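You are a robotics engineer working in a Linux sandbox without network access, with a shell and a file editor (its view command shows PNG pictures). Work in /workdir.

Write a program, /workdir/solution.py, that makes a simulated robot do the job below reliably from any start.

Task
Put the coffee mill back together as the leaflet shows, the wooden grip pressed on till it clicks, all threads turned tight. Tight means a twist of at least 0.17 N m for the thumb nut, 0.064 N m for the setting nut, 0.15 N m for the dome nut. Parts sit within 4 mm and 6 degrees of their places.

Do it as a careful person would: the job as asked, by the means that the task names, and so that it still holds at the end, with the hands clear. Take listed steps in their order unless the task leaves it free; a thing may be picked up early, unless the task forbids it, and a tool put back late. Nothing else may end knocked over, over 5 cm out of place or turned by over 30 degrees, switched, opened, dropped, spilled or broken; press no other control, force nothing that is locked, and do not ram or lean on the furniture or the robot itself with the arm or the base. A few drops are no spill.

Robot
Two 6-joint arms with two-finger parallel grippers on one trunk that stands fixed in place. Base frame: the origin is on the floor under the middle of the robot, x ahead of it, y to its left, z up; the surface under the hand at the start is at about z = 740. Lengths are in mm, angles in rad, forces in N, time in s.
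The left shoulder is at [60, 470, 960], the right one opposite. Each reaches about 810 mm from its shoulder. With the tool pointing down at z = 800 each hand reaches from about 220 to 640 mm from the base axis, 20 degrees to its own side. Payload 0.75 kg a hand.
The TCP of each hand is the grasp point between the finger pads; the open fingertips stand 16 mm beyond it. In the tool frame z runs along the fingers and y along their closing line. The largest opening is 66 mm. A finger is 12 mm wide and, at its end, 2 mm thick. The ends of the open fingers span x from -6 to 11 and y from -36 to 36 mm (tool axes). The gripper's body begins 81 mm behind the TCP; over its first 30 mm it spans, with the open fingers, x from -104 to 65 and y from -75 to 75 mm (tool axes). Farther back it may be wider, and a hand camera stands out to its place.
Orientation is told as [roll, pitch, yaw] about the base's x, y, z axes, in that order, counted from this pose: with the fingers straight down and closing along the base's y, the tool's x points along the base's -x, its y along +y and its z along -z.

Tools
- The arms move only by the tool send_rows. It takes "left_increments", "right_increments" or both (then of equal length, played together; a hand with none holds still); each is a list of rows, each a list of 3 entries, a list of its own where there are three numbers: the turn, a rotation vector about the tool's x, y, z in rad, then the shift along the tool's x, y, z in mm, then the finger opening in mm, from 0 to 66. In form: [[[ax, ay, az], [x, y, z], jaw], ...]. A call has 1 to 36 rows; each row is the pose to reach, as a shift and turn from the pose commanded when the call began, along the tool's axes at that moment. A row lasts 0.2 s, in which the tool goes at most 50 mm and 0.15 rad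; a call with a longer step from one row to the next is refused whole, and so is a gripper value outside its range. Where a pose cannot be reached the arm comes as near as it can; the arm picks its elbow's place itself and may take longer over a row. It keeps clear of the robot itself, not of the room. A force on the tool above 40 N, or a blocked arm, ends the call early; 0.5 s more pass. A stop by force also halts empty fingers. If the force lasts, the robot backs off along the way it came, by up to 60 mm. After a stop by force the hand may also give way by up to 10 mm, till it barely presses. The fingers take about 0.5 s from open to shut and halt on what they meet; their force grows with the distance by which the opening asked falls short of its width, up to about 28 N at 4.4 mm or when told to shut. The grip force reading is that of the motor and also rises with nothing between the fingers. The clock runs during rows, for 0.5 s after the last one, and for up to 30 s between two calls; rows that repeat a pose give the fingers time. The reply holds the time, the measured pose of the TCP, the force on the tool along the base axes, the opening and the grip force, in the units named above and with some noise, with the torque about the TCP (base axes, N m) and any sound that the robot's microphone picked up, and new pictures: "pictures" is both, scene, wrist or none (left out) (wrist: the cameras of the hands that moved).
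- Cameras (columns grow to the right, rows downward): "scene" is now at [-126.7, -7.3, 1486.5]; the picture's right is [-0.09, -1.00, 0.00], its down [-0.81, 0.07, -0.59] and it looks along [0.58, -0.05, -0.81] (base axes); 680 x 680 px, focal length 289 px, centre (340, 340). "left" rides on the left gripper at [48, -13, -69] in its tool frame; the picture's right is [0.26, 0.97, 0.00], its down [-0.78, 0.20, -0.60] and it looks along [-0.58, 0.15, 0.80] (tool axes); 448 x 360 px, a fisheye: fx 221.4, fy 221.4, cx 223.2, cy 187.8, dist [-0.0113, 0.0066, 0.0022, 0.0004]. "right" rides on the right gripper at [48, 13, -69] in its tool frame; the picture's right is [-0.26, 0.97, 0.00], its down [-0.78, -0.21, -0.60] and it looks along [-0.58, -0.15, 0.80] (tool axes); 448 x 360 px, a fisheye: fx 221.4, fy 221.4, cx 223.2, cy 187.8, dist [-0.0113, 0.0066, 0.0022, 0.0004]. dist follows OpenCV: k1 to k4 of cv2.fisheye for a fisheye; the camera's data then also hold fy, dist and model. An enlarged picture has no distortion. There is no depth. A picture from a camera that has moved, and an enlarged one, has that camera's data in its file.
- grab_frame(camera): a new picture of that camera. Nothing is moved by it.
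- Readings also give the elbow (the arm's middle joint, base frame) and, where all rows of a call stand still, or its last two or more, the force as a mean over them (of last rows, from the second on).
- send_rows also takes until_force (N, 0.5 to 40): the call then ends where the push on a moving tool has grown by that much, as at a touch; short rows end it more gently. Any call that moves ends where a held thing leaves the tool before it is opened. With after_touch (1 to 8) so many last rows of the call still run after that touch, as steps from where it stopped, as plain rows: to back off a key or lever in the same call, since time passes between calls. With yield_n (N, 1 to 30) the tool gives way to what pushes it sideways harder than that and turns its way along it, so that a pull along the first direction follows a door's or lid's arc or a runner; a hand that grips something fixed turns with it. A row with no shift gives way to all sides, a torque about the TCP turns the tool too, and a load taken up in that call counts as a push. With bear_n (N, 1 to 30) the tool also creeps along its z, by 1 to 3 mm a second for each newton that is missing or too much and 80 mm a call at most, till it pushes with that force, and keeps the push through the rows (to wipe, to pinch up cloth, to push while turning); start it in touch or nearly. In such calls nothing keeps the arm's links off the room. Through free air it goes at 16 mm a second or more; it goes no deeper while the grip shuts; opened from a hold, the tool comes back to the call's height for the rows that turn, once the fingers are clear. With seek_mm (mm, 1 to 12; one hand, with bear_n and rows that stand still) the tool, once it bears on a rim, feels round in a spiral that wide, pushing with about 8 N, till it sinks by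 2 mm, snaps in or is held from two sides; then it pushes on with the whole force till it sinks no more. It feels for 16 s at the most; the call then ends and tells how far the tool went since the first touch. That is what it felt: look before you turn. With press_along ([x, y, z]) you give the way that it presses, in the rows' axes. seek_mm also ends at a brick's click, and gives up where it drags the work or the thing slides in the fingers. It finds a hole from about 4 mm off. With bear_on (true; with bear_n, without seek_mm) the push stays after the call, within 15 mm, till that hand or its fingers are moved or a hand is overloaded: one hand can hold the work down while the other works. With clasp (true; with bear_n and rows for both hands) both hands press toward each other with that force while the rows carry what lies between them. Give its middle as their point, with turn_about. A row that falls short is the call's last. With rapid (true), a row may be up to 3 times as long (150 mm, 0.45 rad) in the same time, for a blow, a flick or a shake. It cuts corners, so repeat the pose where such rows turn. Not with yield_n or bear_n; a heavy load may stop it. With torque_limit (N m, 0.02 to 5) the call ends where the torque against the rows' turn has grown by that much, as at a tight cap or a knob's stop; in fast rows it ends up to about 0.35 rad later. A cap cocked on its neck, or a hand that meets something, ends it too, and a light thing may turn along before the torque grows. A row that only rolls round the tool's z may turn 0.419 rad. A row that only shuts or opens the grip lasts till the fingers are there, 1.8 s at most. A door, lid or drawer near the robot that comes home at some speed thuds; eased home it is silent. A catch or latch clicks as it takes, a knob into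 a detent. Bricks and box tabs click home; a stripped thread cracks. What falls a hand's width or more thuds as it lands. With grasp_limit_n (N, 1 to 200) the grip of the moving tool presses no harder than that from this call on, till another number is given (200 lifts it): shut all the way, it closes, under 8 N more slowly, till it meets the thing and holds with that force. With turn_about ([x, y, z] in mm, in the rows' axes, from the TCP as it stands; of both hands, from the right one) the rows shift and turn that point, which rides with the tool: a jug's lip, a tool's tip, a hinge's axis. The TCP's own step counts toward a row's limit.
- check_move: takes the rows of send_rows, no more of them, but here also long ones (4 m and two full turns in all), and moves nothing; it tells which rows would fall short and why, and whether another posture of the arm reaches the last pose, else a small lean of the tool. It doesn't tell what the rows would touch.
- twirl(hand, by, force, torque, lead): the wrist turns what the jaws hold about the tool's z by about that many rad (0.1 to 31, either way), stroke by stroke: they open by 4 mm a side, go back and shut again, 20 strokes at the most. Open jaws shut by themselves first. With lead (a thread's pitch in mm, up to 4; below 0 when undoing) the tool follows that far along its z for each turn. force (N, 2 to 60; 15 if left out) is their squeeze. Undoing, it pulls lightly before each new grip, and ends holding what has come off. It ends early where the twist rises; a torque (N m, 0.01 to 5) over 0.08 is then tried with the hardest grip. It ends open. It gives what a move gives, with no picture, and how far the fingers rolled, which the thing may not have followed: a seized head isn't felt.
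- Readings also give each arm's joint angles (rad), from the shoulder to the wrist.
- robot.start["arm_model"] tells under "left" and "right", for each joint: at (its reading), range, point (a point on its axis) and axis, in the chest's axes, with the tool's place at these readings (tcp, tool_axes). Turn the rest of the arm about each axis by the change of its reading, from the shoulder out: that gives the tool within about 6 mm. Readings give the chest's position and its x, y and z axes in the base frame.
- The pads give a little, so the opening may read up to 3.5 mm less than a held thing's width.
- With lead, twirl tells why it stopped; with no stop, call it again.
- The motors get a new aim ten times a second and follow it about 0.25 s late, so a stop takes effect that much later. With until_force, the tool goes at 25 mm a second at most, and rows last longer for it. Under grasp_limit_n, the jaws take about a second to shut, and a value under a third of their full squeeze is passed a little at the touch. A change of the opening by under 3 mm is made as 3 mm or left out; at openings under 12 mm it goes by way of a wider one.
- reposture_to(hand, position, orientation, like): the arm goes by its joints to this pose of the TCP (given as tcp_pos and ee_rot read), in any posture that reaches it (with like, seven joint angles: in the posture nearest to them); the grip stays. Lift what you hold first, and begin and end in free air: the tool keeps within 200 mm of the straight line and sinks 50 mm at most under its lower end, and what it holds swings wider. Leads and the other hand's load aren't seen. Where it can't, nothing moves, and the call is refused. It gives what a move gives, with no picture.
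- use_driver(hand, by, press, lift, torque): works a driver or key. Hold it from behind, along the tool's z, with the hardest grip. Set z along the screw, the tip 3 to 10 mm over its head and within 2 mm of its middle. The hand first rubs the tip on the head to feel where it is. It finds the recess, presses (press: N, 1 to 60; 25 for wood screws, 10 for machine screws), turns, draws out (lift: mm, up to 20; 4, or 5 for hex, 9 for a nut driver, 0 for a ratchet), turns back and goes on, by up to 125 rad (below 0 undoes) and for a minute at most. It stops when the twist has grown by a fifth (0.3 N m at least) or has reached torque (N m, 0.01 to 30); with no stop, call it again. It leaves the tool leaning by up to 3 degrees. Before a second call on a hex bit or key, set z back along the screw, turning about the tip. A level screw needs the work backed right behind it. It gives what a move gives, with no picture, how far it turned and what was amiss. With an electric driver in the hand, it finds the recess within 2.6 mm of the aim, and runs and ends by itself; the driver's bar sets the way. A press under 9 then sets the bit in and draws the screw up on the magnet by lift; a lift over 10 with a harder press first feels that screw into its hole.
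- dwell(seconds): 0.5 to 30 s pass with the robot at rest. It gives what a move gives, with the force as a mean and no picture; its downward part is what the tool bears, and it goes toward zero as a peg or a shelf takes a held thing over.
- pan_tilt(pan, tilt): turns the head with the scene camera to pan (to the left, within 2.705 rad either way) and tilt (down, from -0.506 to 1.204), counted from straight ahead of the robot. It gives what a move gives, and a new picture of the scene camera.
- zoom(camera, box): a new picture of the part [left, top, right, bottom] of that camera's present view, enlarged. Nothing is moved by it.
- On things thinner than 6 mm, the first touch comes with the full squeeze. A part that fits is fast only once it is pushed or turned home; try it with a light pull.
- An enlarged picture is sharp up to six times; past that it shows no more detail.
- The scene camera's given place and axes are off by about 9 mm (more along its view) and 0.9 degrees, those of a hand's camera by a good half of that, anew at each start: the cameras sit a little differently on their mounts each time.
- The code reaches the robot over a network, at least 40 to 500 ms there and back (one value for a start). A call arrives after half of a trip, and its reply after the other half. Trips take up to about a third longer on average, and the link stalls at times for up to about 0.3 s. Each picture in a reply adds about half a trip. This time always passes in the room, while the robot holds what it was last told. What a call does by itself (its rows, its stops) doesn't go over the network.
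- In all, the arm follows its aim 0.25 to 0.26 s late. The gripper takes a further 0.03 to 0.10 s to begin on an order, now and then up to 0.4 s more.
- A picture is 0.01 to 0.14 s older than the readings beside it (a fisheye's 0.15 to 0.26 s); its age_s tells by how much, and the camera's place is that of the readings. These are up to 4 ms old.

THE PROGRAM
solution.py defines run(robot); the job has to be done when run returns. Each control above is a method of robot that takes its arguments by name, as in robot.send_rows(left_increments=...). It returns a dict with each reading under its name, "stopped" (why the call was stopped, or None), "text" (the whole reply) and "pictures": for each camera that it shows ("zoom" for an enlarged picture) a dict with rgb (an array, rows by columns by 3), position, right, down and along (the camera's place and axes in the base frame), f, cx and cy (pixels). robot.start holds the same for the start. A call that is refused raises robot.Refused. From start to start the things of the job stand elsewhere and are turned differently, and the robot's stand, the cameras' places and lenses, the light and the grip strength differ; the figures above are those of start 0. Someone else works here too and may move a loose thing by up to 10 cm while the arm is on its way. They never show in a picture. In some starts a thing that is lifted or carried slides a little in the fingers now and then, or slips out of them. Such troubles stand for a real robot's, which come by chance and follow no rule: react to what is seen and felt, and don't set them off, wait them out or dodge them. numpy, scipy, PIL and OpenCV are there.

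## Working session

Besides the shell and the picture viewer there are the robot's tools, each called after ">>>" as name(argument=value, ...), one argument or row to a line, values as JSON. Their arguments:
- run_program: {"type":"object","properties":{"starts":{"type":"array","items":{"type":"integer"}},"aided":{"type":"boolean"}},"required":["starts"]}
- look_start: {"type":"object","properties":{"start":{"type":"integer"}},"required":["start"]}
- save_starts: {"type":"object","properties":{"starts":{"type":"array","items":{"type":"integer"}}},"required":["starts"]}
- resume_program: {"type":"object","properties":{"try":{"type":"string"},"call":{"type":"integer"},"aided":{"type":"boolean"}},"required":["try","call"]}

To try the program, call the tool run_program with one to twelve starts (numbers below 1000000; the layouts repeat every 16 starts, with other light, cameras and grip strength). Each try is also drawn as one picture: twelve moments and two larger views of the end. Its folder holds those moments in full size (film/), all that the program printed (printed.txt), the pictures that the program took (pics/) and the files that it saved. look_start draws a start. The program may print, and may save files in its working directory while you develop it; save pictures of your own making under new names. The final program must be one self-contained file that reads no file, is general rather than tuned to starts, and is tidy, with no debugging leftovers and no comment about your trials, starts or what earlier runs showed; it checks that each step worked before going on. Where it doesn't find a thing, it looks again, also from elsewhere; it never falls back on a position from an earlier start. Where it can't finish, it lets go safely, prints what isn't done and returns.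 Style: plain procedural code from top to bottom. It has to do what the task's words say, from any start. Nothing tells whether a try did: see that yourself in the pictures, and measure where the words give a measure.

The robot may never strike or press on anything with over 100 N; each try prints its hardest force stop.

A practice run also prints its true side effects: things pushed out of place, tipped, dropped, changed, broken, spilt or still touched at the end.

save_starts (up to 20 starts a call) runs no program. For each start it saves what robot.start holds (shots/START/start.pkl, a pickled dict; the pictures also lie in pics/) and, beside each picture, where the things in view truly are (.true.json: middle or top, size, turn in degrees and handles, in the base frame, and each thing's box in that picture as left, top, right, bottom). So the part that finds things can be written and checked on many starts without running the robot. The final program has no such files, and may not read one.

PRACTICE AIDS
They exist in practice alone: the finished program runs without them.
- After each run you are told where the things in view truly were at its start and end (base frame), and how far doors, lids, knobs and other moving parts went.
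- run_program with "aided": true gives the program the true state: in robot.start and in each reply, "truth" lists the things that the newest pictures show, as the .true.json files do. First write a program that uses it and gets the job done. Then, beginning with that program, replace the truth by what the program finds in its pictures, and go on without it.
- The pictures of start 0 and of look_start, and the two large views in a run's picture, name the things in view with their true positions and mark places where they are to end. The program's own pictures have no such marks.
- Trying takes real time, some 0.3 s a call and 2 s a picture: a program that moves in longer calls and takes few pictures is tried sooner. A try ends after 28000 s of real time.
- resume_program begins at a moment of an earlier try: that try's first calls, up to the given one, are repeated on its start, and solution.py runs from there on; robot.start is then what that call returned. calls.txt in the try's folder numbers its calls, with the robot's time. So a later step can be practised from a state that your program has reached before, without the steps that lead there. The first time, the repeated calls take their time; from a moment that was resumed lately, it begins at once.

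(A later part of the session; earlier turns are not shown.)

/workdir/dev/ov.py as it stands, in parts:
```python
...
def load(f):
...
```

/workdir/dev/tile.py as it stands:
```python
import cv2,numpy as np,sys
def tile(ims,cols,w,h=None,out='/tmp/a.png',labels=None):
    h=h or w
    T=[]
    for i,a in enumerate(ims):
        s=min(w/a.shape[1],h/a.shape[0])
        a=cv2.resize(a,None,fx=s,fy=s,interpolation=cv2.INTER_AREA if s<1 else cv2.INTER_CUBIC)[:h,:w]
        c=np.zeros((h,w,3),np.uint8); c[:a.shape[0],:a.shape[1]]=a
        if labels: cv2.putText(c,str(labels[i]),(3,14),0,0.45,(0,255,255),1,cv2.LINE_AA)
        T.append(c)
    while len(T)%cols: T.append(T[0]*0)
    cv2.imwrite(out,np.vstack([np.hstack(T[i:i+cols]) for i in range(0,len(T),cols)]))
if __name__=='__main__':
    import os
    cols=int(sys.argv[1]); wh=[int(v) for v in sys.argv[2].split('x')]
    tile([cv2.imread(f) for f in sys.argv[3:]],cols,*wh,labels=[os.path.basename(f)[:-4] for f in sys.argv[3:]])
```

```bash
cd /workdir && python3 dev/ov.py 057_start43:1755_load 057_start43:1789_load 057_start43:1739_loc; grep -E "centre|mount|errors|load |take " runs/057_start43/log.txt | cut -c1-170
```

```text
(448, 448, 3) 3
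[19 26s] mount left [-5.  -4.6  4.9  0.7  0.7  0.1] 0.77
[42 63s] mount right [-6.5  1.6  1.1 -0.1  0.4  0.2] 0.76
[54 89s] errors left [ 0.4 -0.3  0.3 -1.8 -0.1  0.3] [-1.6 -0.1 -0.1] rms [0.7 1.  0.7 2.7 1.7 1.4] 6
[54 89s] errors right [ 0.5  0.2 -0.2 -2.7  2.7  5.2] [ 1.6  0.1 -0.5] rms [0.6 0.3 0.7 3.1 1.5 0.7] 6
[67 109s] take left tray [411.8  52.3 770.8] az24/t-0 miss [ 0.3  0.5  0.3 -0.4  0.1  0.1] w 55.9
[69 111s] load 0.85/598 [-0.3  0.6 -0.3  0.3 -0.1  0.8] tray [434.2  62.5 780.2] y24 ERR[-4.3 -1.8  0.9] dy-0.2 t0.2/0
[99 154s] take right case [560.  -70.5 830.4] az90/t36 miss [-0.5  0.   1.3 -0.2 -0.6  0.2] w 7.8
[140 222s] take left board [695.9 142.1 771.1] az-30/t44 miss [ 1.1 -0.2  1.3 -0.1 -0.6  0.1] w 39.9
[143 232s] load 0.82/101 [-2.1 -1.2 -1.   0.4  0.5 -0.2] board [261.1   2.1 915.2] y-90 ERR[-5.9 -2.   0.9] dy-0.7 t0.9/1
[205 300s] take right tray [302.2 189.1 773.5] az60/t44 miss [-0.3  0.6  0.3 -0.5 -1.1  1.4] w 56.0
[209 312s] load 0.88/372 [ 0.4 -0.5 -0.2  0.8  0.6 -1.7] tray [ 264.5 -145.   769. ] y91 ERR[-4.9 -2.4 -0.4] dy0.1 t1.7/1
[249 381s] take right ring [ 576.4 -225.2  773.1] az30/t-0 miss [-1.2 -0.   1.4 -0.1  0.1 -0.2] w 49.6
[252 391s] load 0.97/332 [ 0.2 -0.4  0.1  0.7 -0.3 -0.1] ring [282.4  35.3 877.4] y17 ERR[-4.7 -2.5 -0.2] dy-0.0 t1.0/1
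[290 431s] take right spindle [ 513.8 -136.1  839.1] az30/t-0 miss [-0.3 -0.3  0.4  0.1  0.1 -0.2] w 6.5
[293 437s] load 0.82/66 [-1.  -0.   2.6  0.1  0.   0.1] spindle [308.8 -26.5 861. ] y31 ERR[-4.  -1.8 -1.5] dy-0.0 t0.7/1
[334 481s] take right hopper [ 642.7 -214.7  772.8] az-60/t-0 miss [ 0.   1.2 -0.2 -0.2  0.2  0.2] w 1.3
[337 490s] load 0.95/180 [-0.1 -0.4  0.8  0.4  0.2 -0.2] hopper [255.3  17.5 951.2] y106 ERR[-4.7 -2.3  0.1] dy0.0 t0.6/1
[367 526s] take right bridge [ 448.7 -164.9  761.5] az113/t0 miss [-0.5 -0.6  1.5  0.4 -0.1  0.1] w 17.5
[370 535s] load 0.89/215 [-1.   0.3 -1.8  1.7  0.4 -0.2] bridge [283.9 -24.4 951. ] y-88 ERR[-5.1 -1.3 -0.1] dy-0.5 t1.7/1
[428 594s] take left thumb [406.4 187.6 757.3] az-42/t-0 miss [ 0.  -0.1  2.6  0.   0.3 -0.2] w 23.8
[431 600s] load 0.97/240 [ 0.1 -0.1 -2.6 -0.3  0.1  0.1] thumb [333.6  -5.8 914.7] y1 ERR[-5.4 -1.8  1.2] dy0.2 t0.3/0
[475 646s] centre [0.3 0.8 0. ]
[577 788s] take left thumb 2 [507.8 238.4 759.4] az-39/t0 miss [-1.2  0.2  0.5 -0.2 -0.2 -0. ] w 23.8
[580 798s] load 0.97/231 [ 0.4  0.8 -0.  -0.3  0.5 -0.1] thumb 2 [218.6 -16.  914.9] y5 ERR[-4.4 -1.1  1.4] dy0.2 t0.8/0
[620 840s] centre [ 5.4 -0.8  0. ]
[690 918s] centre [-1.5 -3.6  0. ]
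[1434 1715s] take left spacer [458.  159.9 760. ] az-45/t12 miss [ 0.2 -0.3  1.4 -0.  -0.2 -0.2] w 13.9
[1437 1722s] load 0.59/74 [-6.8 -1.4  8.5 -1.3 -4.1  0.7] spacer [289.  -42.4 945.4] y-36 ERR[-5.2 -6.  -7.7] dy0.0 t4.5/0
[1527 1807s] load 0.43/62 [  2.2   0.4   0.7   4.9 -18.7   0.2] spacer [273.1 -29.1 957.8] y-36 ERR[-7.6 -1.8 -5.3] dy-0.0 t6.9/4
[1621 1896s] load 0.73/85 [ 1.1 -0.4 -2.1  0.4 -0.7 -0.4] spacer [273.9 -23.9 955.6] y-36 ERR[-8.1 -0.8 -3.4] dy0.0 t1.1/4
[1646 1919s] load 0.65/89 [ 0.6 -0.  -1.3  0.1 -0.4  1. ] spacer [276.3 -25.2 953. ] y-36 ERR[-8.8 -0.1 -3. ] dy0.0 t0.6/3
[1668 1939s] load 0.71/77 [-1.  -0.   1.2  0.1  0.5 -0.1] spacer [277.3 -24.3 951.4] y-36 ERR[-8.6 -0.4 -3.7] dy-0.0 t0.6/3
[1691 1960s] load 0.77/79 [ 0.3 -0.2  0.3  0.1  0.2 -0.7] spacer [275.7 -26.8 951.8] y-36 ERR[-8.3 -0.8 -4.3] dy0.0 t0.2/3
[1752 2018s] take left setting [613.  247.8 758.3] az-20/t13 miss [-0.1  0.3  2.4  0.1 -0.5 -0.2] w 32.9
[1755 2027s] load 0.37/206 [-11.   -0.8   7.9   3.8   6.7   2.2] setting [283.3 -34.3 948.8] y-45 ERR[-5.7  2.7 -2.2] dy1.2 t0.4/0
[1786 2072s] take left setting [608.4 244.6 761. ] az-21/t12 miss [ 0.4 -0.4 -0.3  0.1  0.4 -0.2] w 32.9
[1789 2081s] load 0.43/206 [-9.4 -0.6 10.8  4.3  5.3  2.3] setting [290.1 -40.6 955.5] y-45 ERR[-4.9  2.4  0.4] dy0.2 t0.3/1
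[1833 2157s] take left setting [543.3 223.6 761.4] az-22/t12 miss [ 0.5  1.4 -1.1 -0.4  0.3  0.5] w 32.9
[1836 2166s] load 0.39/201 [-9.8 -1.2  9.8  3.9  7.9  1.1] setting [290.9 -40.4 952.4] y-45 ERR[-5.2  3.6  1.4] dy-0.8 t0.3/1
[1868 2210s] take left setting [545.3 218.3 760.6] az-21/t12 miss [-0.8  0.5  0.1 -0.1  0.   0.1] w 32.9
[1871 2218s] load 0.37/203 [-9.8 -1.1  9.1  3.4  8.   0.4] setting [290.4 -40.7 953.3] y-45 ERR[-5.6  3.3  0.3] dy0.3 t0.2/0
[1907 2266s] take left setting [546.3 213.7 760.8] az-20/t12 miss [-1.3 -0.2 -0.1  0.2 -0.2  0. ] w 32.9
[1910 2274s] load 0.41/210 [-7.7 -0.2 10.4  4.9  5.8  1.4] setting [290.3 -41.1 951.5] y-45 ERR[-4.7 -0.1  0.5] dy0.3 t0.2/0
[1945 2321s] take left setting [543.1 210.7 758.7] az-20/t12 miss [-0.3 -0.4  1.9  0.1 -0.4 -0.5] w 32.9
[1948 2329s] load 0.35/208 [-9.9 -0.1  8.5  5.2  6.3  2. ] setting [290.4 -40.7 952.7] y-45 ERR[-5.6  1.3 -2.3] dy0.2 t0.1/1
```

View /tmp/a.png

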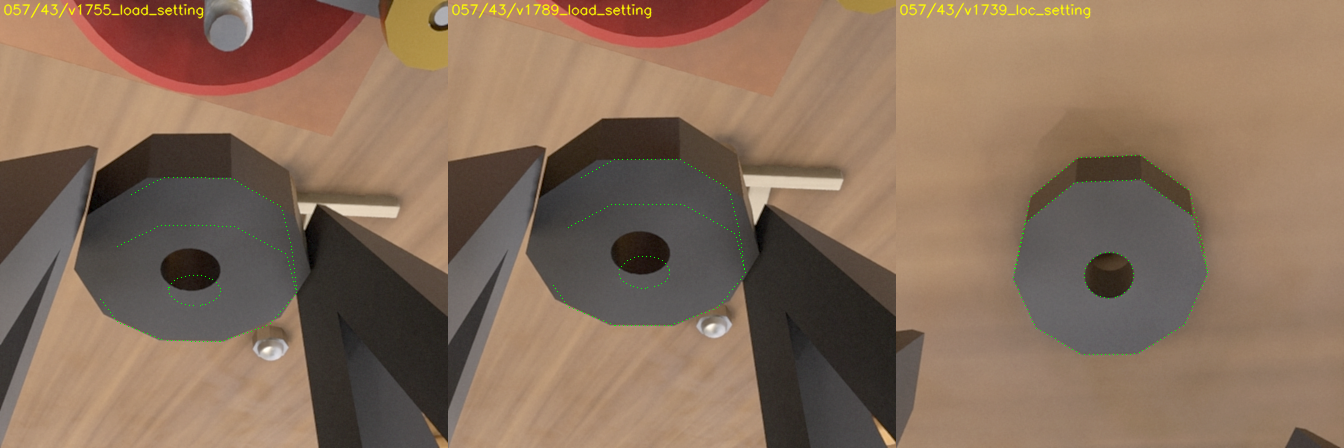

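```bash
cd /workdir && for r in runs/057*; do echo $r $(grep -E "centre" $r/log.txt | sed 's/.*centre//' | tr -d '\n') '|' $(grep "mount left" $r/log.txt | sed 's/.*left//'); done; sed -n '/step 11/,/step 13/p' runs/057_start43/log.txt | cut -c1-190 | grep -v "spindle \[" | head -64
```

```text
runs/057_start22 [ 0.6 -1.6 0. ] [-0.4 0.2 0. ] [ 0.3 -0.2 0. ] [ 0.1 -0.2 0. ] | [-3.7 1.2 4. -0.1 0.5 0.2] 0.79
runs/057_start43 [0.3 0.8 0. ] [ 5.4 -0.8 0. ] [-1.5 -3.6 0. ] | [-5. -4.6 4.9 0.7 0.7 0.1] 0.77
runs/057_start49 [ 0.5 -0.3 0. ] [-0.1 0.2 0. ] [-0.1 -0.2 0. ] [ 0.6 -0.1 0. ] | [ 0.8 3.1 1.4 0.2 0.3 -0. ] 0.78
runs/057_start50 [-0.6 1.7 0. ] [ 4.1 -3.3 0. ] [-3.9 2.1 0. ] [0.5 0.3 0. ] [-0.4 0.1 0. ] [ 0.8 -0.5 0. ] | [-5. -1.7 -3.7 0. 0.1 -0.1] 0.74
runs/057_start51 [-0.6 1.9 0. ] [ 0.5 -0.4 0. ] [ 0.4 -0.4 0. ] [-0. 0.4 0. ] | [-1.7 2.3 5.3 -0.4 0.4 0.1] 0.77
runs/057_start52 [ 0.4 -1.4 0. ] [-0.1 0. 0. ] [-0.1 0.1 0. ] [ 0.3 -0.1 0. ] [0.1 0. 0. ] | [ 1.6 -0.8 -2.8 -0.3 -0. -0.3] 0.74
runs/057_start53 [-0.3 -1.3 0. ] [0.2 0.1 0. ] [0. 0.1 0. ] [0.2 0. 0. ] | [ 1.4 4.4 -6.9 0.5 0.7 0.3] 0.76
runs/057_start56 [-1.3 -1.7 0. ] [-0.2 0.3 0. ] [ 0.2 -0.3 0. ] [ 0.3 -0.2 0. ] | [ 4. -0.8 8.7 0. 0.8 -0. ] 0.63
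runs/057_start58 [-0.6 1.8 0. ] [-0.1 -0.2 0. ] [0.4 0.1 0. ] [-0.1 -0. 0. ] | [-1.1 3. -3. 0. 0.5 0. ] 0.81
runs/057_start60 | [-3.8 -0.2 3.4 -0.2 0. -0.1] 0.54
runs/057_start62 [-0.8 1.2 0. ] [0.3 0.1 0. ] [-0. 0.2 0. ] [ 0.4 -0.3 0. ] | [ 6.7 -5.6 -5.1 -0. 0.7 -0.4] 0.81
runs/057_start7 [-0. -1.6 0. ] [-0. 0.2 0. ] [ 0.2 -0.1 0. ] [ 0.1 -0.1 0. ] | [-6.9 -3.1 3.9 0.2 0.3 0.9] 0.73
[566 773s] ======== step 11 second thumb nut cpu 24
[568 779s] locate left True 0.90/209 moved [-0.1  1.6  1.5] thumb 2 [505.2 240.2 741.5] y6 ERR[-3.8 -0.8  1.9] dy0.1 t0.0/0
[575 786s] glide True -1.2 at0 [-2.4  0.9  0.2] end [-2.4  0.9  0.2  1.6]
[577 788s] take left thumb 2 [507.8 238.4 759.4] az-39/t0 miss [-1.2  0.2  0.5 -0.2 -0.2 -0. ] w 23.8
[578 790s] vantage [  9. -18.   0.] [219.6 -18.8 933.3] az-40/t-0
[580 798s] load 0.97/231 [ 0.4  0.8 -0.  -0.3  0.5 -0.1] thumb 2 [218.6 -16.  914.9] y5 ERR[-4.4 -1.1  1.4] dy0.2 t0.8/0
[581 798s] mill [ 1.2  3.2 -0.3  0.3 -0.7 -1.7] cas 0.66/24 boa 0.74/227 tra 0.00/0 rin 0.67/38 spi 0.00/0 hop 0.95/148 bri 0.94/102 thu 0.00/0
[581 798s]    . case [258.4   7.4 740.8] y93 ERR[-4.5 -1.6  0.9] dy-0.7 t0.0/0
[581 798s]    . thumb [308.6  10.  871.8] y60 ERR[-4.4 -2.   0.3] dy-1.1 t0.0/0
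[595 811s] glide True 4 at0 [-0.   0.8  0.1] end [-0.4  0.4 -6.6  2.2]
[595 811s] glide True 5.5 at0 [-0.4  0.4 -6.6] end [-0.4  0.4 -6.6  2.2]
[595 811s] let_go [209.4   2.9 896.3] az-40/t1 w 23.8
[599 816s] mill [-0.5  0.6 -0.2  0.   0.  -0.1] cas 0.00/0 boa 0.75/205 tra 0.00/0 rin 0.81/59 spi 0.67/19 hop 0.96/186 bri 0.93/96 thu 0.00/0 thu 0.88/97
[599 816s]    . case [258.    8.  740.6] y93 ERR[-4.9 -1.1  0.6] dy-0.8 t0.1/0
[599 816s]    . thumb 2 [207.9   5.6 877.8] y5 ERR[-5.1 -0.4  1.2] dy0.4 t0.1/0
[599 816s] ======== step 12 running it down cpu 25
[601 823s] mill [-0.6 -0.5 -0.  -0.2 -0.1 -0. ] cas 0.00/0 boa 0.86/94 tra 0.00/0 rin 0.80/85 spi 0.63/22 hop 0.96/177 bri 0.94/115 thu 0.00/0 thu 0.96/157
[601 823s]    . case [257.4   7.5 740.6] y93 ERR[-5.7 -1.3  0.6] dy-0.8 t0.2/0
[601 823s]    . thumb 2 [207.1   5.5 878. ] y5 ERR[-5.9 -0.5  1.5] dy0.0 t0.0/0
[616 836s] glide True -1 at0 [-0.   0.4  0.8] end [-0.   0.4  0.8  1.1]
[618 838s] mill [ 1.  -4.8  0.2  0.4 -0.2 -5.4] cas 0.53/12 boa 0.84/72 tra 0.00/0 rin 0.88/45 spi 0.67/40 hop 0.97/140 bri 0.94/110 thu 0.00/0 thu 0.95/156
[618 838s]    . case [258.5   2.7 740.8] y88 ERR[-4.8 -6.6  0.9] dy-6.2 t0.3/0
[618 838s]    . thumb 2 [207.7   4.6 877.9] y-0 ERR[-5.3 -1.4  1.4] dy-5.3 t0.3/0
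[620 840s] mill [-1.5  8.4 -0.1 -0.6  0.4  0.6] cas 0.33/10 boa 0.29/53 tra 0.00/0 rin 0.83/60 spi 0.00/0 hop 0.89/155 bri 0.20/70 thu 0.00/0 thu 0.20/152
[620 840s]    . case [256.9  11.1 740.8] y88 ERR[-5.9  2.7  0.8] dy-5.7 t0.5/0
[620 840s]    . thumb 2 [209.5  15.4 884.6] y-2 ERR[-3.5  9.4  8.1] dy-6.6 t0.5/0
[620 840s] centre [ 5.4 -0.8  0. ]
[624 843s] mill [ -1.2 -11.4  -0.1   0.1  -0.1   2.1] cas 0.17/7 boa 0.81/42 tra 0.00/0 rin 0.88/69 spi 0.76/28 hop 0.89/102 bri 0.64/64 thu 0.00/0 thu 0.28/181
[624 843s]    . case [255.8  -0.3 740.7] y90 ERR[-7.2 -8.8  0.7] dy-3.6 t0.4/0
[624 843s]    . thumb 2 [205.5   1.3 882.7] y2 ERR[-7.5 -4.7  6.2] dy-3.3 t0.4/0
[635 853s] glide True -0.7 at0 [ 0.1 -0.3 -0.9] end [ 0.1 -0.3 -0.9  0.7]
[637 855s] grip_nut h=10.96 miss [ 0.9 -0.6 -1.  -0.6 -0.4  0. ] w 22.2
[639 861s] turn False q6 2.59 [ 2.6 -0.3 -1.2] Mz 0.09 Fz 5.6 w 22.0
[643 866s] mill [-3.7  6.2  0.   0.2  0.1 -2.2] cas 0.36/9 boa 0.34/114 tra 0.00/0 rin 0.64/39 spi 0.00/0 hop 0.87/198 bri 0.16/108 thu 0.00/0 thu 0.19/118
[643 866s]    . case [252.1   6.  740.7] y88 ERR[-7.7 -1.8  0.7] dy-5.8 t0.2/0
[643 866s]    . thumb 2 [200.2   9.3 884.1] y71 ERR[-10.8   5.3   7.5] dy-7.1 t0.2/0
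[654 876s] glide False -0.7 
     x [1.4 0.9 0.9 0.9 0.6 0.5 0.5 0.7 0.7 0.7 0.7] 
     y [-0.2 -0.3 -1.  -1.1 -0.6 -0.6 -0.6 -0.7 -0.6 -0.8 -0.8] 
     z [6.2 6.3 6.3 5.8 4.5 2.6 2.6 2.6 2.5 2.5 2.4] 
     F [-0.7  0.4  0.6  0.5  0.5  1.2  2.1  4.2  6.   6.2  6.7]
[658 879s] MISHAP the fingers did not close on the thumb 2 nut as they should
[666 891s] mill [ 2.9 -0.9  1.5  0.5  0.1  5.2] cas 0.63/14 boa 0.96/335 tra 0.00/0 rin 0.89/91 spi 0.83/47 hop 0.94/278 bri 0.95/166 thu 0.90/78 thu 0.93/86
[666 891s]    . case [255.    5.1 742.2] y93 ERR[-4.6 -3.2  2.3] dy-0.7 t0.4/0
[666 891s]    . thumb 2 [205.2   1.8 877.4] y80 ERR[-5.7 -2.2  0.9] dy-3.8 t0.3/0
[666 891s] ======== step 12 running it down cpu 26
[668 898s] mill [-1.2 -4.5 -1.5 -0.3 -0.3 -0.3] cas 0.00/0 boa 0.93/188 tra 0.00/0 rin 0.85/80 spi 0.63/22 hop 0.97/188 bri 0.95/128 thu 0.00/0 thu 0.92/160
[668 898s]    . case [253.8   0.6 740.7] y93 ERR[-6.1 -7.4  0.8] dy-0.9 t0.0/0
[668 898s]    . thumb 2 [203.1  -1.9 877.1] y83 ERR[-8.  -5.9  0.6] dy-1.0 t0.1/0
[686 914s] glide True -1 at0 [-0.1 -0.1 -0. ] end [-0.1 -0.1 -0.   2.1]
[688 916s] mill [ 3.9  5.9  0.5  0.2  0.  -5.3] cas 0.54/8 boa 0.89/59 tra 0.00/0 rin 0.83/36 spi 0.76/24 hop 0.93/76 bri 0.90/114 thu 0.00/0 thu 0.94/176
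[688 916s]    . case [257.7   6.6 741.2] y88 ERR[-2.2 -1.6  1.3] dy-6.3 t0.2/0
[688 916s]    . thumb 2 [207.6   8.2 877. ] y79 ERR[-3.4  4.2  0.5] dy-5.2 t0.2/0
[690 918s] mill [-4.  -2.2 -0.6 -0.6  0.2 -0.4] cas 0.40/15 boa 0.32/48 tra 0.00/0 rin 0.82/39 spi 0.00/0 hop 0.83/187 bri 0.23/82 thu 0.00/0 thu 0.21/152
[690 918s]    . case [253.7   4.4 740.6] y87 ERR[-6.  -3.1  0.7] dy-6.7 t0.5/0
[690 918s]    . thumb 2 [199.7   9.2 881.1] y84 ERR[-11.3   5.2   4.6] dy-3.1 t0.5/0
[690 918s] centre [-1.5 -3.6  0. ]
[694 921s] mill [ 3.5 -2.3 -0.3  0.6  0.2  3.7] cas 0.15/8 boa 0.92/146 tra 0.00/0 rin 0.76/16 spi 0.00/0 hop 0.94/99 bri 0.64/37 thu 0.00/0 thu 0.96/154
[694 921s]    . case [257.3   2.1 740.4] y91 ERR[-2.3 -6.2  0.4] dy-3.0 t0.4/0
[694 921s]    . thumb 2 [207.   -1.7 877.2] y87 ERR[-4.  -5.8  0.6] dy0.5 t0.3/0
[705 930s] glide True -0.7 at0 [-0.  -0.3  0.3] end [-0.  -0.3  0.3  0.7]
[707 932s] grip_nut h=5.59 miss [-0.9 -0.6  0.2 -0.6 -0.3 -0.2] w 22.6
[709 940s] turn False q6 2.58 [ 3.6 -0.2 -1.3] Mz 0.1 Fz 3.6 w 22.2
[713 945s] mill [-2.3  0.7  0.3 -0.2  0.  -2.1] cas 0.29/26 boa 0.30/133 tra 0.00/0 rin 0.63/36 spi 0.00/0 hop 0.85/195 bri 0.17/55 thu 0.00/0 thu 0.25/133
```

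```bash
cd /workdir && python3 dev/ov.py 057_start43:0618 057_start43:0620 057_start43:0624 057_start43:0643 057_start43:0690 057_start43:0713; python3 - <<'E'
import pickle,glob
for R in sorted(glob.glob('/workdir/runs/057*')):
    L=pickle.load(open(R+'/calls.pkl','rb'))
    ts=[(L[i+1][2]['t']-L[i][2]['t']) for i in range(len(L)-1) if L[i+1][1]=='dwell' and 't' in L[i][2] and 't' in L[i+1][2]]
    print(R, round(min(ts),2) if ts else None)
L=pickle.load(open('/workdir/runs/057_start43/calls.pkl','rb'))
for n,c,r in L[614:626]: print(n,c,r.get('t'),r.get('left_joint angles'), r.get('cmd'), r['k'])
E
cat runs/057_start43/pics/$(ls runs/057_start43/pics | grep json | sed -n 60p)
```

```text
(448, 448, 3) 6
/workdir/runs/057_start22 1.2
/workdir/runs/057_start43 1.0
/workdir/runs/057_start49 1.1
/workdir/runs/057_start50 1.0
/workdir/runs/057_start51 1.1
/workdir/runs/057_start52 1.1
/workdir/runs/057_start53 1.3
/workdir/runs/057_start56 1.2
/workdir/runs/057_start58 1.2
/workdir/runs/057_start60 1.4
/workdir/runs/057_start62 1.1
/workdir/runs/057_start7 1.4
615 send_rows 834.7 [1.267, 0.517, 0.0, 1.37, -0.033, 1.241, 2.536] [-1.27170254  0.70362029  1.16904535  0.03377635  1.24090794 -2.53789585] ['left_increments']
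616 send_rows 835.5 [1.269, 0.52, 0.0, 1.372, -0.033, 1.236, 2.536] [-1.26720276  0.70649313  1.17117079  0.0337017   1.23576768 -2.53353517] ['left_increments']
617 send_rows 837.6 [1.267, 0.522, 0.0, 1.372, -0.035, 1.241, -0.595] [-1.26720276  0.70649313  1.17117079  0.0337017   1.23576768  0.60805748] ['left_increments']
618 zoom None None None ['camera', 'box']
619 send_rows 840.0 [1.267, 0.524, 0.0, 1.374, -0.033, 1.239, 2.52] [-1.26720276  0.70649313  1.17117079  0.0337017   1.23576768 -2.53353517] ['left_increments']
620 zoom None None None ['camera', 'box']
621 send_rows 841.4 [1.267, 0.524, 0.0, 1.374, -0.033, 1.239, 2.524] [-1.26804182  0.70045264  1.16632205  0.03468554  1.24209805 -2.5217127 ] ['left_increments']
622 send_rows 842.4 [1.267, 0.524, 0.0, 1.374, -0.033, 1.239, 2.522] [-1.26804182  0.70045264  1.16632205  0.03468554  1.24209805 -2.5217127 ] ['left_increments']
623 send_rows 843.1 [1.267, 0.524, 0.0, 1.374, -0.033, 1.243, 2.405] [-1.26804182  0.70045264  1.16632205  0.03468554  1.24209805 -2.40260186] ['left_increments']
624 zoom None None None ['camera', 'box']
625 send_rows 844.9 [1.272, 0.536, 0.0, 1.309, -0.033, 1.302, 2.478] [-1.27333887  0.70815332  1.10663816  0.03291214  1.29841237 -2.47838787] ['left_increments']
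626 send_rows 845.7 [1.272, 0.536, 0.0, 1.309, -0.033, 1.302, 2.478] [-1.27837077  0.70948335  1.10852191  0.03308912  1.29536138 -2.48356514] ['left_increments']
{"position": [268.9, 25.5, 1030.1], "right": [0.9193, 0.3929, -0.0213], "down": [0.2762, -0.6058, 0.7462], "along": [0.2803, -0.6918, -0.6655], "f": 823.0, "cx": 142.8, "cy": 313.8, "age_s": 0.228}
```

View /tmp/a.png

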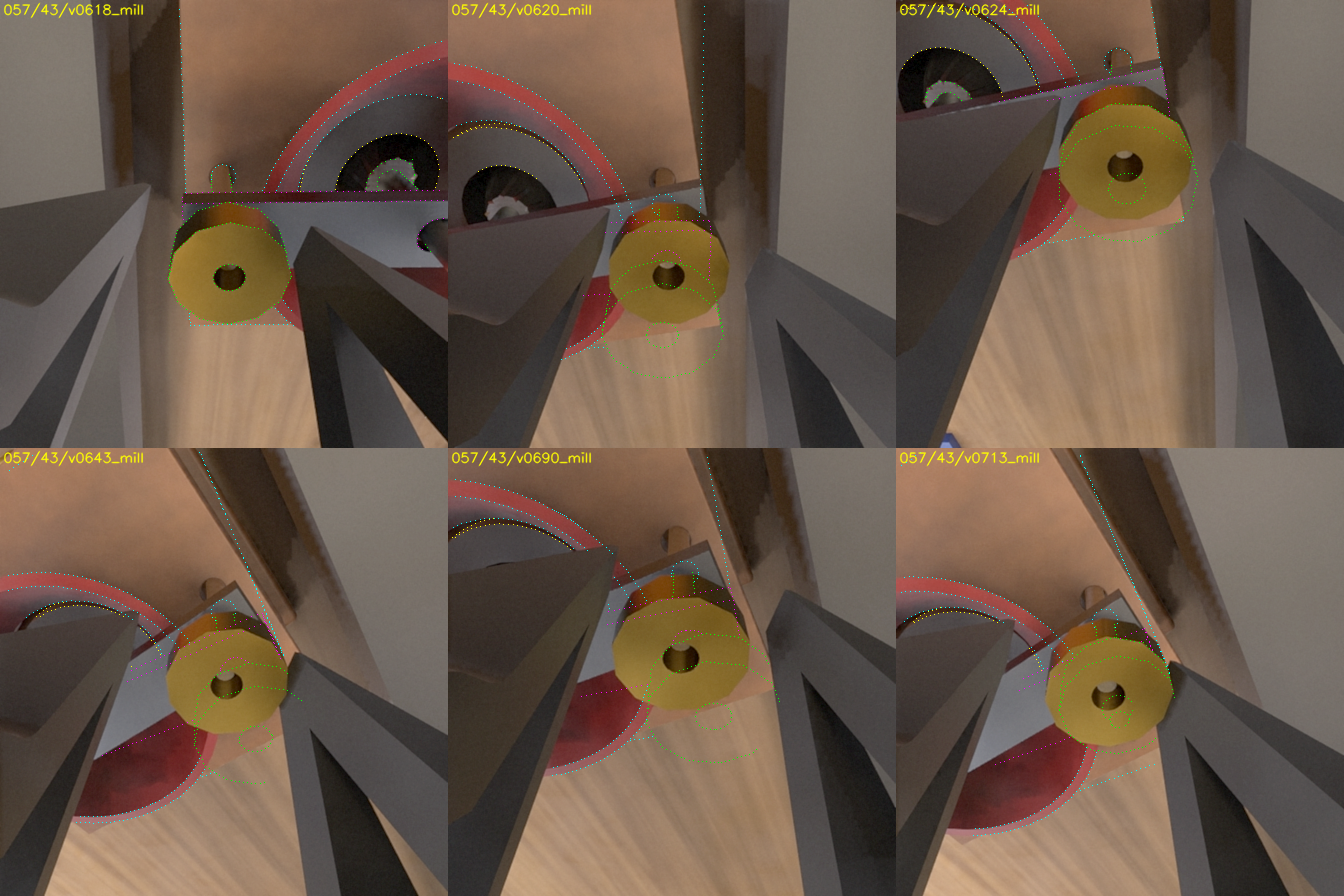

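```bash
cd /workdir && sed -n '/step 23/,$p' runs/057_start49/log.txt | cut -c1-230 | grep -v "spindle \[" | head -60; echo ------; sed -n '/step 23/,$p' runs/057_start50/log.txt | cut -c1-230 | grep -v "spindle \["| grep -v "case \[" | head -40
```

```text
[1976 2716s] ======== step 23 wooden grip cpu 63
[1980 2732s] mill [-0.3  2.1  1.9 -0.1  0.1 -0. ] cas 0.69/11 boa 0.58/302 tra 0.00/0 rin 0.91/92 spi 0.00/0 hop 0.96/236 bri 0.92/79 thu 0.89/57 thu 0.91/84 spa 0.29/2 set 0.92/72 cra 0.86/185 col 0.71/12 dom 0.86/107
[1980 2732s]    . case [241.1  21.8 741.4] y91 ERR[ 3.4 -1.4  1.4] dy-0.4 t0.3/0
[1980 2732s]    . dome [242.6  22.3 917.1] y-41 ERR[ 3.7 -0.8  1.7] dy-1.2 t0.5/0
[1980 2732s]    . crank [242.9  22.7 895.4] y29 ERR[ 4.  -1.8  1.2] dy-0.0 t1.0/0
[1982 2738s] locate right True 0.85/131 moved [ 1.3 -0.1  0.2] grip [ 644.7 -322.2  740.2] y0 ERR[ 1.7 -5.2 -0.3] dy-0.0 t0.0/0
[1991 2749s] glide True -1.2 at0 [-1.4  1.1 -0.4] end [-1.4  1.1 -0.4  2.6]
[1994 2752s] take right grip [ 647.2 -321.2  774.2] az16/t13 miss [-1.3  0.3  3.4  0.2 -0.6 -0.6] w 26.2
[1995 2755s] vantage [18.  9.  0.] [300.7 -38.7 982.4] az59/t12
[1997 2762s] load 0.78/176 [ 0.2 -0.5 -2.9 -0.2  0.5  0.9] grip [296.5 -36.9 949.3] y43 ERR[ 4.8 -2.2 -1.2] dy-0.0 t1.5/1
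[1998 2762s] mill [ 1.8 -0.1 -1.2  0.1 -0.   0.1] cas 0.58/7 boa 0.82/129 tra 0.00/0 rin 0.86/52 spi 0.76/28 hop 0.89/133 bri 0.90/67 thu 0.90/64 thu 0.00/0 spa 0.00/0 set 0.72/31 cra 0.80/219 col 0.00/0 dom 0.00/0
[1998 2762s]    . case [243.   21.6 740.2] y91 ERR[ 5.3 -1.6  0.2] dy-0.2 t0.3/0
[1998 2762s]    . dome [243.5  21.  915.6] y-41 ERR[ 4.6 -2.   0.3] dy-1.1 t0.3/0
[1998 2762s]    . crank [244.4  22.1 894.5] y28 ERR[ 5.5 -1.9  1.8] dy-1.1 t5.0/0
[2013 2778s] glide True 4 at0 [-0.5  0.  -0.4] end [-0.4  0.5 -5.3  1.8]
[2016 2781s] glide True 9.7 at0 [-0.4  0.5 -5.3] end [-0.2  0.8 -9.8  1.1]
[2016 2781s] let_go [285.5 -43.2 941.5] az60/t8 w 26.2
[2020 2786s] mill [-0.5 -0.8 -0.2 -0.3  0.2  0.4] cas 0.40/5 boa 0.67/113 tra 0.00/0 rin 0.89/57 spi 0.81/22 hop 0.89/102 bri 0.88/70 thu 0.84/26 thu 0.00/0 spa 0.00/0 set 0.80/39 cra 0.82/121 col 0.64/9 dom 0.79/23 gri 0.83/73
[2020 2786s]    . case [242.5  20.8 739.9] y91 ERR[ 5.1 -2.1 -0. ] dy0.2 t0.5/0
[2020 2786s]    . grip [282.7 -48.1 900.8] y44 ERR[ 4.6 -2.5 -0.7] dy-0.0 t3.3/0
[2022 2788s] mill [-0.3 -0.1  0.1 -0.1  0.1 -0.2] cas 0.50/9 boa 0.71/120 tra 0.00/0 rin 0.87/47 spi 0.75/15 hop 0.91/117 bri 0.79/63 thu 0.89/56 thu 0.00/0 spa 0.00/0 set 0.76/40 cra 0.74/103 col 0.44/4 dom 0.80/60 gri 0.90/56
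[2022 2788s]    . case [242.2  20.7 740.1] y91 ERR[ 4.9 -2.1  0.1] dy0.1 t0.5/0
[2022 2788s]    . grip [283.8 -47.6 900.6] y44 ERR[ 5.  -2.  -0.9] dy0.0 t1.7/0
[2024 2790s] mill [ 0.1 -0.3  0.7  0.  -0.3 -0.3] cas 0.50/9 boa 0.73/122 tra 0.00/0 rin 0.83/42 spi 0.69/11 hop 0.85/94 bri 0.83/42 thu 0.85/66 thu 0.00/0 spa 0.00/0 set 0.55/15 cra 0.93/105 col 0.00/0 dom 0.50/7 gri 0.82/71
[2024 2790s]    . case [242.3  20.5 740.8] y91 ERR[ 4.6 -2.4  0.8] dy-0.2 t0.3/0
[2024 2790s]    . grip [281.9 -48.  900.9] y44 ERR[ 4.3 -2.4 -0.7] dy-0.0 t4.7/0
[2026 2792s] mill [-0.3  0.3 -0.6 -0.1  0.4 -0. ] cas 0.50/11 boa 0.79/145 tra 0.00/0 rin 0.83/48 spi 0.81/21 hop 0.88/124 bri 0.89/99 thu 0.84/46 thu 0.80/35 spa 0.00/0 set 0.77/47 cra 0.79/86 col 0.62/8 dom 0.82/50 gri 0.86/66
[2026 2792s]    . case [241.9  20.8 740.2] y91 ERR[ 4.8 -2.   0.2] dy-0.2 t0.7/0
[2026 2792s]    . grip [283.5 -48.4 900.6] y44 ERR[ 4.7 -2.3 -1. ] dy-0.0 t3.3/0
[2026 2792s] MISHAP the grip does not sit in its place
[2034 2804s] mill [-1.   0.   1.4 -0.2 -0.4 -0.4] cas 0.71/12 boa 0.52/303 tra 0.00/0 rin 0.92/92 spi 0.00/0 hop 0.95/236 bri 0.93/79 thu 0.90/56 thu 0.91/84 spa 0.00/0 set 0.91/72 cra 0.74/182 col 0.60/10 dom 0.83/107
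[2034 2804s]    . case [240.9  20.8 741.5] y90 ERR[ 3.3 -1.7  1.6] dy-0.7 t0.5/0
[2034 2804s]    . dome [242.9  22.4 917. ] y-40 ERR[ 3.9 -1.7  1.6] dy-0.9 t0.5/0
[2034 2804s]    . crank [242.9  23.  895.5] y30 ERR[ 3.9 -1.2  0.7] dy0.4 t1.9/0
[2037 2804s] SEARCH 3 2 0.52 grip [393.4 -56.9 750. ] y-0 ERR[ 114.4  -11.9 -151.5] dy0.0 t0.0/0
[2041 2821s] EXAMINE False grip [393.4 -56.9 750. ] y-0 ERR[ 114.4  -11.9 -151.5] dy0.0 t0.0/0 | 30:-52+-70 0:-58+-76 0:-73+-71 77:-72+-87 101:-77+-83
[2041 2821s] SEARCH 3 0 0.41 grip [434.7 -49.  748.7] y-160 ERR[ 138.8  -10.  -166.5] dy0.0 t75.0/0
[2046 2845s] SEARCH 2 2 0.47 grip [329.5 -71.  740. ] y-0 ERR[  50.5  -26.  -161.5] dy0.0 t0.0/0
[2051 2864s] EXAMINE False grip [329.5 -71.  740. ] y-0 ERR[  50.5  -26.  -161.5] dy0.0 t0.0/0 | 25:-19+-20 76:-57+-51 0:-50+-66 77:-66+-51 74:-58+-62
[2051 2864s] SEARCH 2 0 0.40 grip [318.6 155.8 777.2] y180 ERR[  40.   201.  -161.3] dy-0.0 t178.4/0
[2056 2888s] SEARCH 2 2 0.00 grip
[2056 2888s] SEARCH 2 0 0.08 grip [ 724.9 -366.3  750. ] y0 ERR[ 445.9 -321.3 -151.5] dy0.0 t0.0/0
[2060 2896s] SEARCH 3 2 0.45 grip [435.4 -53.9 748.6] y-171 ERR[ 138.8  -11.7 -166.7] dy-0.0 t75.2/0
[2060 2896s] SEARCH 3 0 0.41 grip [434.9 -74.8 748.7] y160 ERR[ 138.9  -23.7 -167.3] dy0.0 t77.6/0
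[2064 2912s] SEARCH 2 2 0.00 grip
[2064 2912s] SEARCH 2 0 0.36 grip [ 498.3 -110.6  748.6] y-101 ERR[ 215.6  -83.3 -167.4] dy-0.0 t77.7/0
[2069 2928s] SEARCH 2 2 0.27 grip [451.3   5.5 748.6] y-160 ERR[ 155.4   44.2 -167.2] dy0.0 t77.0/0
[2069 2928s] SEARCH 2 0 0.22 grip [422.3 -10.2 748.7] y60 ERR[ 152.1   50.5 -167.2] dy-0.0 t77.0/0
[2074 2947s] SEARCH 2 2 0.00 grip
[2074 2947s] SEARCH 2 0 0.38 grip [ 644.3 -360.6  740. ] y0 ERR[ 365.3 -315.6 -161.5] dy0.0 t0.0/0
[2079 2964s] SEARCH 2 2 0.00 grip
[2079 2964s] SEARCH 2 0 0.24 grip [621.9 419.7 748.8] y-91 ERR[ 342.7  446.6 -167.1] dy0.0 t77.1/0
[2079 2964s] MISHAP the grip is nowhere to be seen
[2087 2975s] mill [ 0.2 -0.1 -0.4 -0.  -0.   0.1] cas 0.65/12 boa 0.50/304 tra 0.00/0 rin 0.92/92 spi 0.00/0 hop 0.94/236 bri 0.90/79 thu 0.90/57 thu 0.93/84 spa 0.00/0 set 0.91/72 cra 0.77/185 col 0.69/11 dom 0.86/107
[2087 2975s]    . case [241.2  20.7 741.1] y90 ERR[ 3.6 -1.8  1.2] dy-0.6 t0.5/0
[2087 2975s]    . dome [243.   22.4 916.7] y-40 ERR[ 4.1 -1.6  1.3] dy-0.7 t0.5/0
[2087 2975s]    . crank [243.2  23.  895.2] y30 ERR[ 3.9 -1.3  0.6] dy0.1 t1.6/0
[2090 2975s] SEARCH 3 2 0.51 grip [392.8 -62.6 750. ] y-0 ERR[ 113.8  -17.6 -151.5] dy0.0 t0.0/0
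[2094 2993s] EXAMINE False grip [392.8 -62.6 750. ] y-0 ERR[ 113.8  -17.6 -151.5] dy0.0 t0.0/0 | 0:-73+-56 18:-51+-79 72:-62+-81 0:-79+-70 19:-72+-88
[2094 2993s] SEARCH 3 0 0.43 grip [435.3 -63.  748.6] y168 ERR[ 138.7  -14.7 -166.9] dy0.0 t75.9/0
------
[2307 2816s] ======== step 23 wooden grip cpu 62
[2311 2831s] mill [-4.1 -1.7  4.8 -0.4  0.2 -5.4] cas 0.60/10 boa 0.44/354 tra 0.00/0 rin 0.72/78 spi 0.40/5 hop 0.42/228 bri 0.68/87 thu 0.86/58 thu 0.89/79 spa 0.29/2 set 0.86/69 cra 0.71/170 col 0.65/12 dom 0.85/103
[2311 2831s]    . dome [240.3  40.6 921.7] y-68 ERR[-3.5  3.5  6.3] dy0.9 t1.1/0
[2311 2831s]    . crank [240.3  41.5 900.3] y37 ERR[-1.8  5.2  2.1] dy4.7 t7.0/0
[2313 2837s] locate right True 0.83/149 moved [ 0.7 -1.6  0.5] grip [ 582.2 -346.1  740.5] y-0 ERR[4.2 6.9 0. ] dy-0.0 t0.0/0
[2319 2844s] glide True -1.2 at0 [-2.9 -0.4  0.8] end [-2.9 -0.4  0.8  1.2]
[2321 2845s] take right grip [ 586.2 -344.9  775.8] az15/t0 miss [-2.2  0.2 -0.2  0.1 -0.4 -0.1] w 26.4
[2322 2848s] vantage [ 0. 18.  0.] [290.3  -8.5 976.9] az112/t7
[2324 2854s] load 0.69/148 [ 1.7 -0.5  0.9 -0.2  0.6  1.2] grip [291.8  -7.4 943.1] y96 ERR[ 1.6  4.7 -0.5] dy-0.0 t6.4/7
[2325 2854s] mill [ 5.7 -1.6 -7.  -0.8  0.6  0. ] cas 0.42/7 boa 0.80/208 tra 0.00/0 rin 0.70/66 spi 0.40/25 hop 0.72/134 bri 0.79/23 thu 0.71/19 thu 0.00/0 spa 0.00/0 set 0.00/0 cra 0.22/162 col 0.00/0 dom 0.00/0
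[2325 2854s]    . dome [247.4  41.7 914.8] y-68 ERR[ 3.5  4.8 -0.5] dy0.9 t0.9/0
[2325 2854s]    . crank [249.3  42.3 893.1] y39 ERR[ 9.1  8.4 -1.2] dy7.1 t7.1/0
[2344 2872s] glide True 4 at0 [ 0.1 -0.3  0.2] end [-0.  -0.4 -5.3  0.5]
[2348 2875s] glide True 9.7 at0 [-0.  -0.4 -5.3] end [ -0.3  -0.5 -12.8  -0.4]
[2348 2875s] let_go [303.5 -14.2 935.4] az113/t-0 w 26.4
[2351 2880s] NEWS send_rows ['heard: thud']
[2352 2880s] mill [ 1.8  1.4  0.5  0.9 -0.8 -0.4] cas 0.22/4 boa 0.59/194 tra 0.00/0 rin 0.35/26 spi 0.14/17 hop 0.79/107 bri 0.73/59 thu 0.86/68 thu 0.00/0 spa 0.00/0 set 0.62/27 cra 0.35/92 col 0.57/9 dom 0.85/42 gri 0.22/68
[2352 2880s]    . grip [299.  -22.1 901.1] y96 ERR[-100.   -39.9  166.6] dy-0.0 t3.2/76
[2354 2882s] mill [-1.1 -0.6  0.2 -0.1  0.3  0.3] cas 0.17/1 boa 0.82/193 tra 0.00/0 rin 0.59/56 spi 0.00/7 hop 0.83/143 bri 0.72/75 thu 0.88/63 thu 0.72/20 spa 0.00/0 set 0.71/43 cra 0.44/72 col 0.29/2 dom 0.87/64 gri 0.38/60
[2354 2882s]    . grip [305.1 -15.9 906.9] y97 ERR[-94.7 -33.3 172.4] dy-0.0 t2.1/76
[2356 2884s] mill [ 0.1 -0.7 -0.  -0.2 -0.  -0.2] cas 0.58/7 boa 0.67/145 tra 0.00/0 rin 0.74/64 spi 0.52/20 hop 0.84/155 bri 0.80/74 thu 0.88/71 thu 0.40/5 spa 0.00/0 set 0.68/55 cra 0.30/119 col 0.62/11 dom 0.90/87 gri 0.41/71
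[2356 2884s]    . grip [301.6 -16.9 902.1] y96 ERR[-99.1 -35.  167.5] dy-0.0 t2.2/76
[2358 2887s] mill [ 2.5  5.2 -1.9  0.8 -0.3 -0.2] cas 0.44/4 boa 0.71/239 tra 0.00/0 rin 0.54/45 spi 0.00/0 hop 0.76/83 bri 0.71/63 thu 0.86/68 thu 0.00/0 spa 0.00/0 set 0.72/45 cra 0.31/104 col 0.53/12 dom 0.84/68 gri 0.24/73
[2358 2887s]    . grip [304.6 -13.7 903.9] y96 ERR[-95.6 -31.8 169.4] dy-0.0 t0.7/76
[2358 2887s] MISHAP the grip does not sit in its place
[2366 2900s] mill [-5.9 -3.1  3.  -0.5  0.6  0.4] cas 0.78/18 boa 0.79/349 tra 0.00/0 rin 0.86/78 spi 0.25/3 hop 0.96/225 bri 0.71/86 thu 0.86/51 thu 0.92/78 spa 0.00/0 set 0.89/68 cra 0.84/182 col 0.67/13 dom 0.86/102
[2366 2900s]    . dome [243.3  41.  917.4] y-68 ERR[-0.6  3.9  2. ] dy1.2 t0.8/0
[2366 2900s]    . crank [244.   41.6 894.9] y33 ERR[-0.8  4.5  1.3] dy0.8 t0.8/0
[2369 2900s] SEARCH 3 2 0.77 grip [382.5  18.3 748.6] y19 ERR[-0.6  6.3  0. ] dy0.0 t76.2/76
[2373 2915s] EXAMINE True grip [382.3  18.3 750.1] y17 ERR[-0.9  6.4  1.9] dy-0.0 t75.1/76 | 74:76+53 77:46+69 78:67+44 77:44+63 25:-10+-44
[2373 2915s] ======== step 23 wooden grip cpu 73
[2375 2926s] mill [ 0.1 -0.  -0.1 -0.  -0.   0. ] cas 0.78/18 boa 0.84/351 tra 0.00/0 rin 0.90/78 spi 0.00/0 hop 0.96/225 bri 0.80/87 thu 0.90/55 thu 0.92/78 spa 0.00/0 set 0.89/68 cra 0.89/181 col 0.67/13 dom 0.86/102
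[2375 2926s]    . dome [243.7  41.1 916.8] y-68 ERR[-0.2  4.   1.5] dy1.1 t0.5/0
[2375 2926s]    . crank [244.1  41.6 894.8] y33 ERR[-0.7  4.5  1.1] dy1.0 t1.2/0
[2375 2926s] put_aside grip
[2377 2936s] locate left True 0.72/187 moved [-0.7 -0.3 -1.2] grip [381.6  18.  749. ] y17 ERR[-1.7  6.   1. ] dy-0.0 t74.2/76
[2388 2946s] glide True -1.2 at0 [-1.5  0.6 -0.8] end [-1.5  0.6 -0.8  2.3]
[2390 2948s] take left grip [415.3  29.9 763.6] az15/t-29 miss [-0.7 -1.3  0.9  0.7  0.   0.9] w 26.4
[2392 2951s] load 0.72/144 [ 1.2  0.5 -0.6  0.4  0.2 -0.4] grip [381.5  17.4 787.5] y14 ERR[-2.8  5.6  1.4] dy0.0 t74.6/77
[2403 2968s] glide False 1 
```

```bash
cd /workdir && sed -n 1,75p src/3_find.py
```

```text
# ---------------------------------------------------------------- finding the parts

THINGS = {}  # name: pose; a name's first word is its kind
TINTS = {'case': (.2, -.19), 'board': (.13, -.02), 'tray': (.06, -.24), 'hopper': (.87, .11), 'ring': (-.21, .29),
         'bridge': (-.25, .33), 'crank': (-.25, .33), 'spindle': (-.04, .02), 'setting': (-.23, .31),
         'thumb': (-.02, -.53), 'dome': (-.17, .21), 'grip': (.04, -.24), 'spacer': (-.17, .12), 'collar': (0, -.55)}
SYMMETRY = {'case': 1, 'tray': 1, 'crank': 1, 'board': 2, 'bridge': 2, 'rest': 2}  # all other parts are round
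FLATS = {'thumb': 12, 'setting': 10, 'dome': 8}
ROLLS = {'case': (), 'board': (), 'rest': (), 'tray': (90, -90, 180), 'ring': (73, 180), 'spindle': (96,),
         'hopper': (68, 180), 'bridge': (90,), 'thumb': (90, 180), 'spacer': (90,), 'setting': (90,), 'collar': (90,),
         'crank': (90, -90, 180), 'dome': (90, 132, 160), 'grip': (77, 180)}  # by which a fallen part may lie rolled over
BUILT = ['case']  # the parts that are on the mill
ON_RESTS = 'board', 'bridge', 'crank'
SEATS = {'case': flat(), 'board': flat(z=85), 'tray': flat(-12.5, 0, 9.7), 'ring': flat(z=73), 'spindle': flat(z=70),
         'hopper': flat(z=93), 'bridge': flat(z=125), 'thumb': flat(0, -50, 131), 'thumb 2': flat(0, 50, 131),
         'spacer': flat(z=131), 'setting': flat(z=143.7), 'crank': flat(z=153.7), 'collar': flat(z=167.6),
         'dome': flat(z=175.5), 'grip': flat(-70.8, -37.7, 159)}
PLAY = {kind: (aside, aside, up, lean, lean, yaw) for kind, (aside, up, lean, yaw) in {  # in mm and degrees
    'case': (1.2, .1, .02, 1), 'board': (.6, .1, .1, .6), 'tray': (20, .2, .2, 2), 'ring': (.8, .15, .2, 0),
    'spindle': (1, .2, 2, 0), 'hopper': (1.2, .2, .3, 0), 'bridge': (.6, .3, .4, .6), 'thumb': (1, 4, .3, 8),
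    'spacer': (1, .3, 1, 0), 'setting': (1, 4, 1, 8), 'crank': (1.2, .7, 5, 4), 'collar': (1.5, 1, 4, 0),
    'dome': (1.5, 4, 1.5, 8), 'grip': (1, 4, 2, 0)}.items()}
# What each part goes onto, and how high above its seat it hovers, meets that thing and is let go.
ENTRIES = {'board': ('case', 88, 58.5, 2.5), 'ring': ('board', 50, 19.5, 7), 'spindle': ('ring', 58, 28, 2.5),
           'hopper': ('ring', 105, 5, 2.5), 'bridge': ('spindle', 86, 58, 3), 'thumb': ('case', 42, 12.5, 7),
           'spacer': ('spindle', 80, 52, 4), 'setting': ('spindle', 68, 39.5, 8), 'crank': ('spindle', 58, 29.5, 2.5),
           'collar': ('spindle', 44, 15.5, 3), 'dome': ('spindle', 36, 9, 8), 'grip': ('crank', 46, 15.7, 6)}


def kind_of(name):
    return name.split()[0]


def surface_dots(shape, spacing=4):
    dots = [shape['corners']]
    for a, b, c in shape['corners'][shape['faces']]:
        count = int(1.5 * norm([a - b, b - c, c - a], axis=1).max() / spacing) + 1
        i, j = np.tril_indices(count + 1)
        dots.append(a + np.outer(i, b - a) / count + np.outer(j, c - b) / count)
    dots = np.vstack(dots)
    if shape is SHAPES['board']:
        dots = dots[norm(dots[:, :2], axis=1) > 20]
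    return dots[np.unique(np.round(dots / spacing), axis=0, return_index=True)[1]]


DOTS = {kind: surface_dots(shape) for kind, shape in SHAPES.items()}
FINGER_DOTS = {side: surface_dots(shape) for side, shape in FINGERS.items()}


def dots_of(name, pose=None):
    return apply(THINGS[name] if pose is None else pose, DOTS[kind_of(name)])


def middle_of(name, pose=None):
    return dots_of(name, pose).mean(0)


def size_of(name):
    return np.ptp(DOTS[kind_of(name)], axis=0).max()


def part(name, spread=(0, 0, 0, 0, 0, 0), pose=None):
    return piece(THINGS[name] if pose is None else pose, [(SHAPES[kind_of(name)], np.eye(4))], spread)


def bystanders(place, *apart_from):
    """The known things near a place, as pieces that only block the sight."""
    return [part(name) for name, pose in THINGS.items()
            if name not in apart_from and norm(pose[:2, 3] - place[:2]) < 190]


def grounded(name, axes):
    """The pose with these axes in which a part touches the table, with its middle over the origin."""
    dots = dots_of(name, frame(axes=axes))
    return frame([*-dots.mean(0)[:2], TABLE - dots[:, 2].min() + DOTS[kind_of(name)][:, 2].min()], axes)
```

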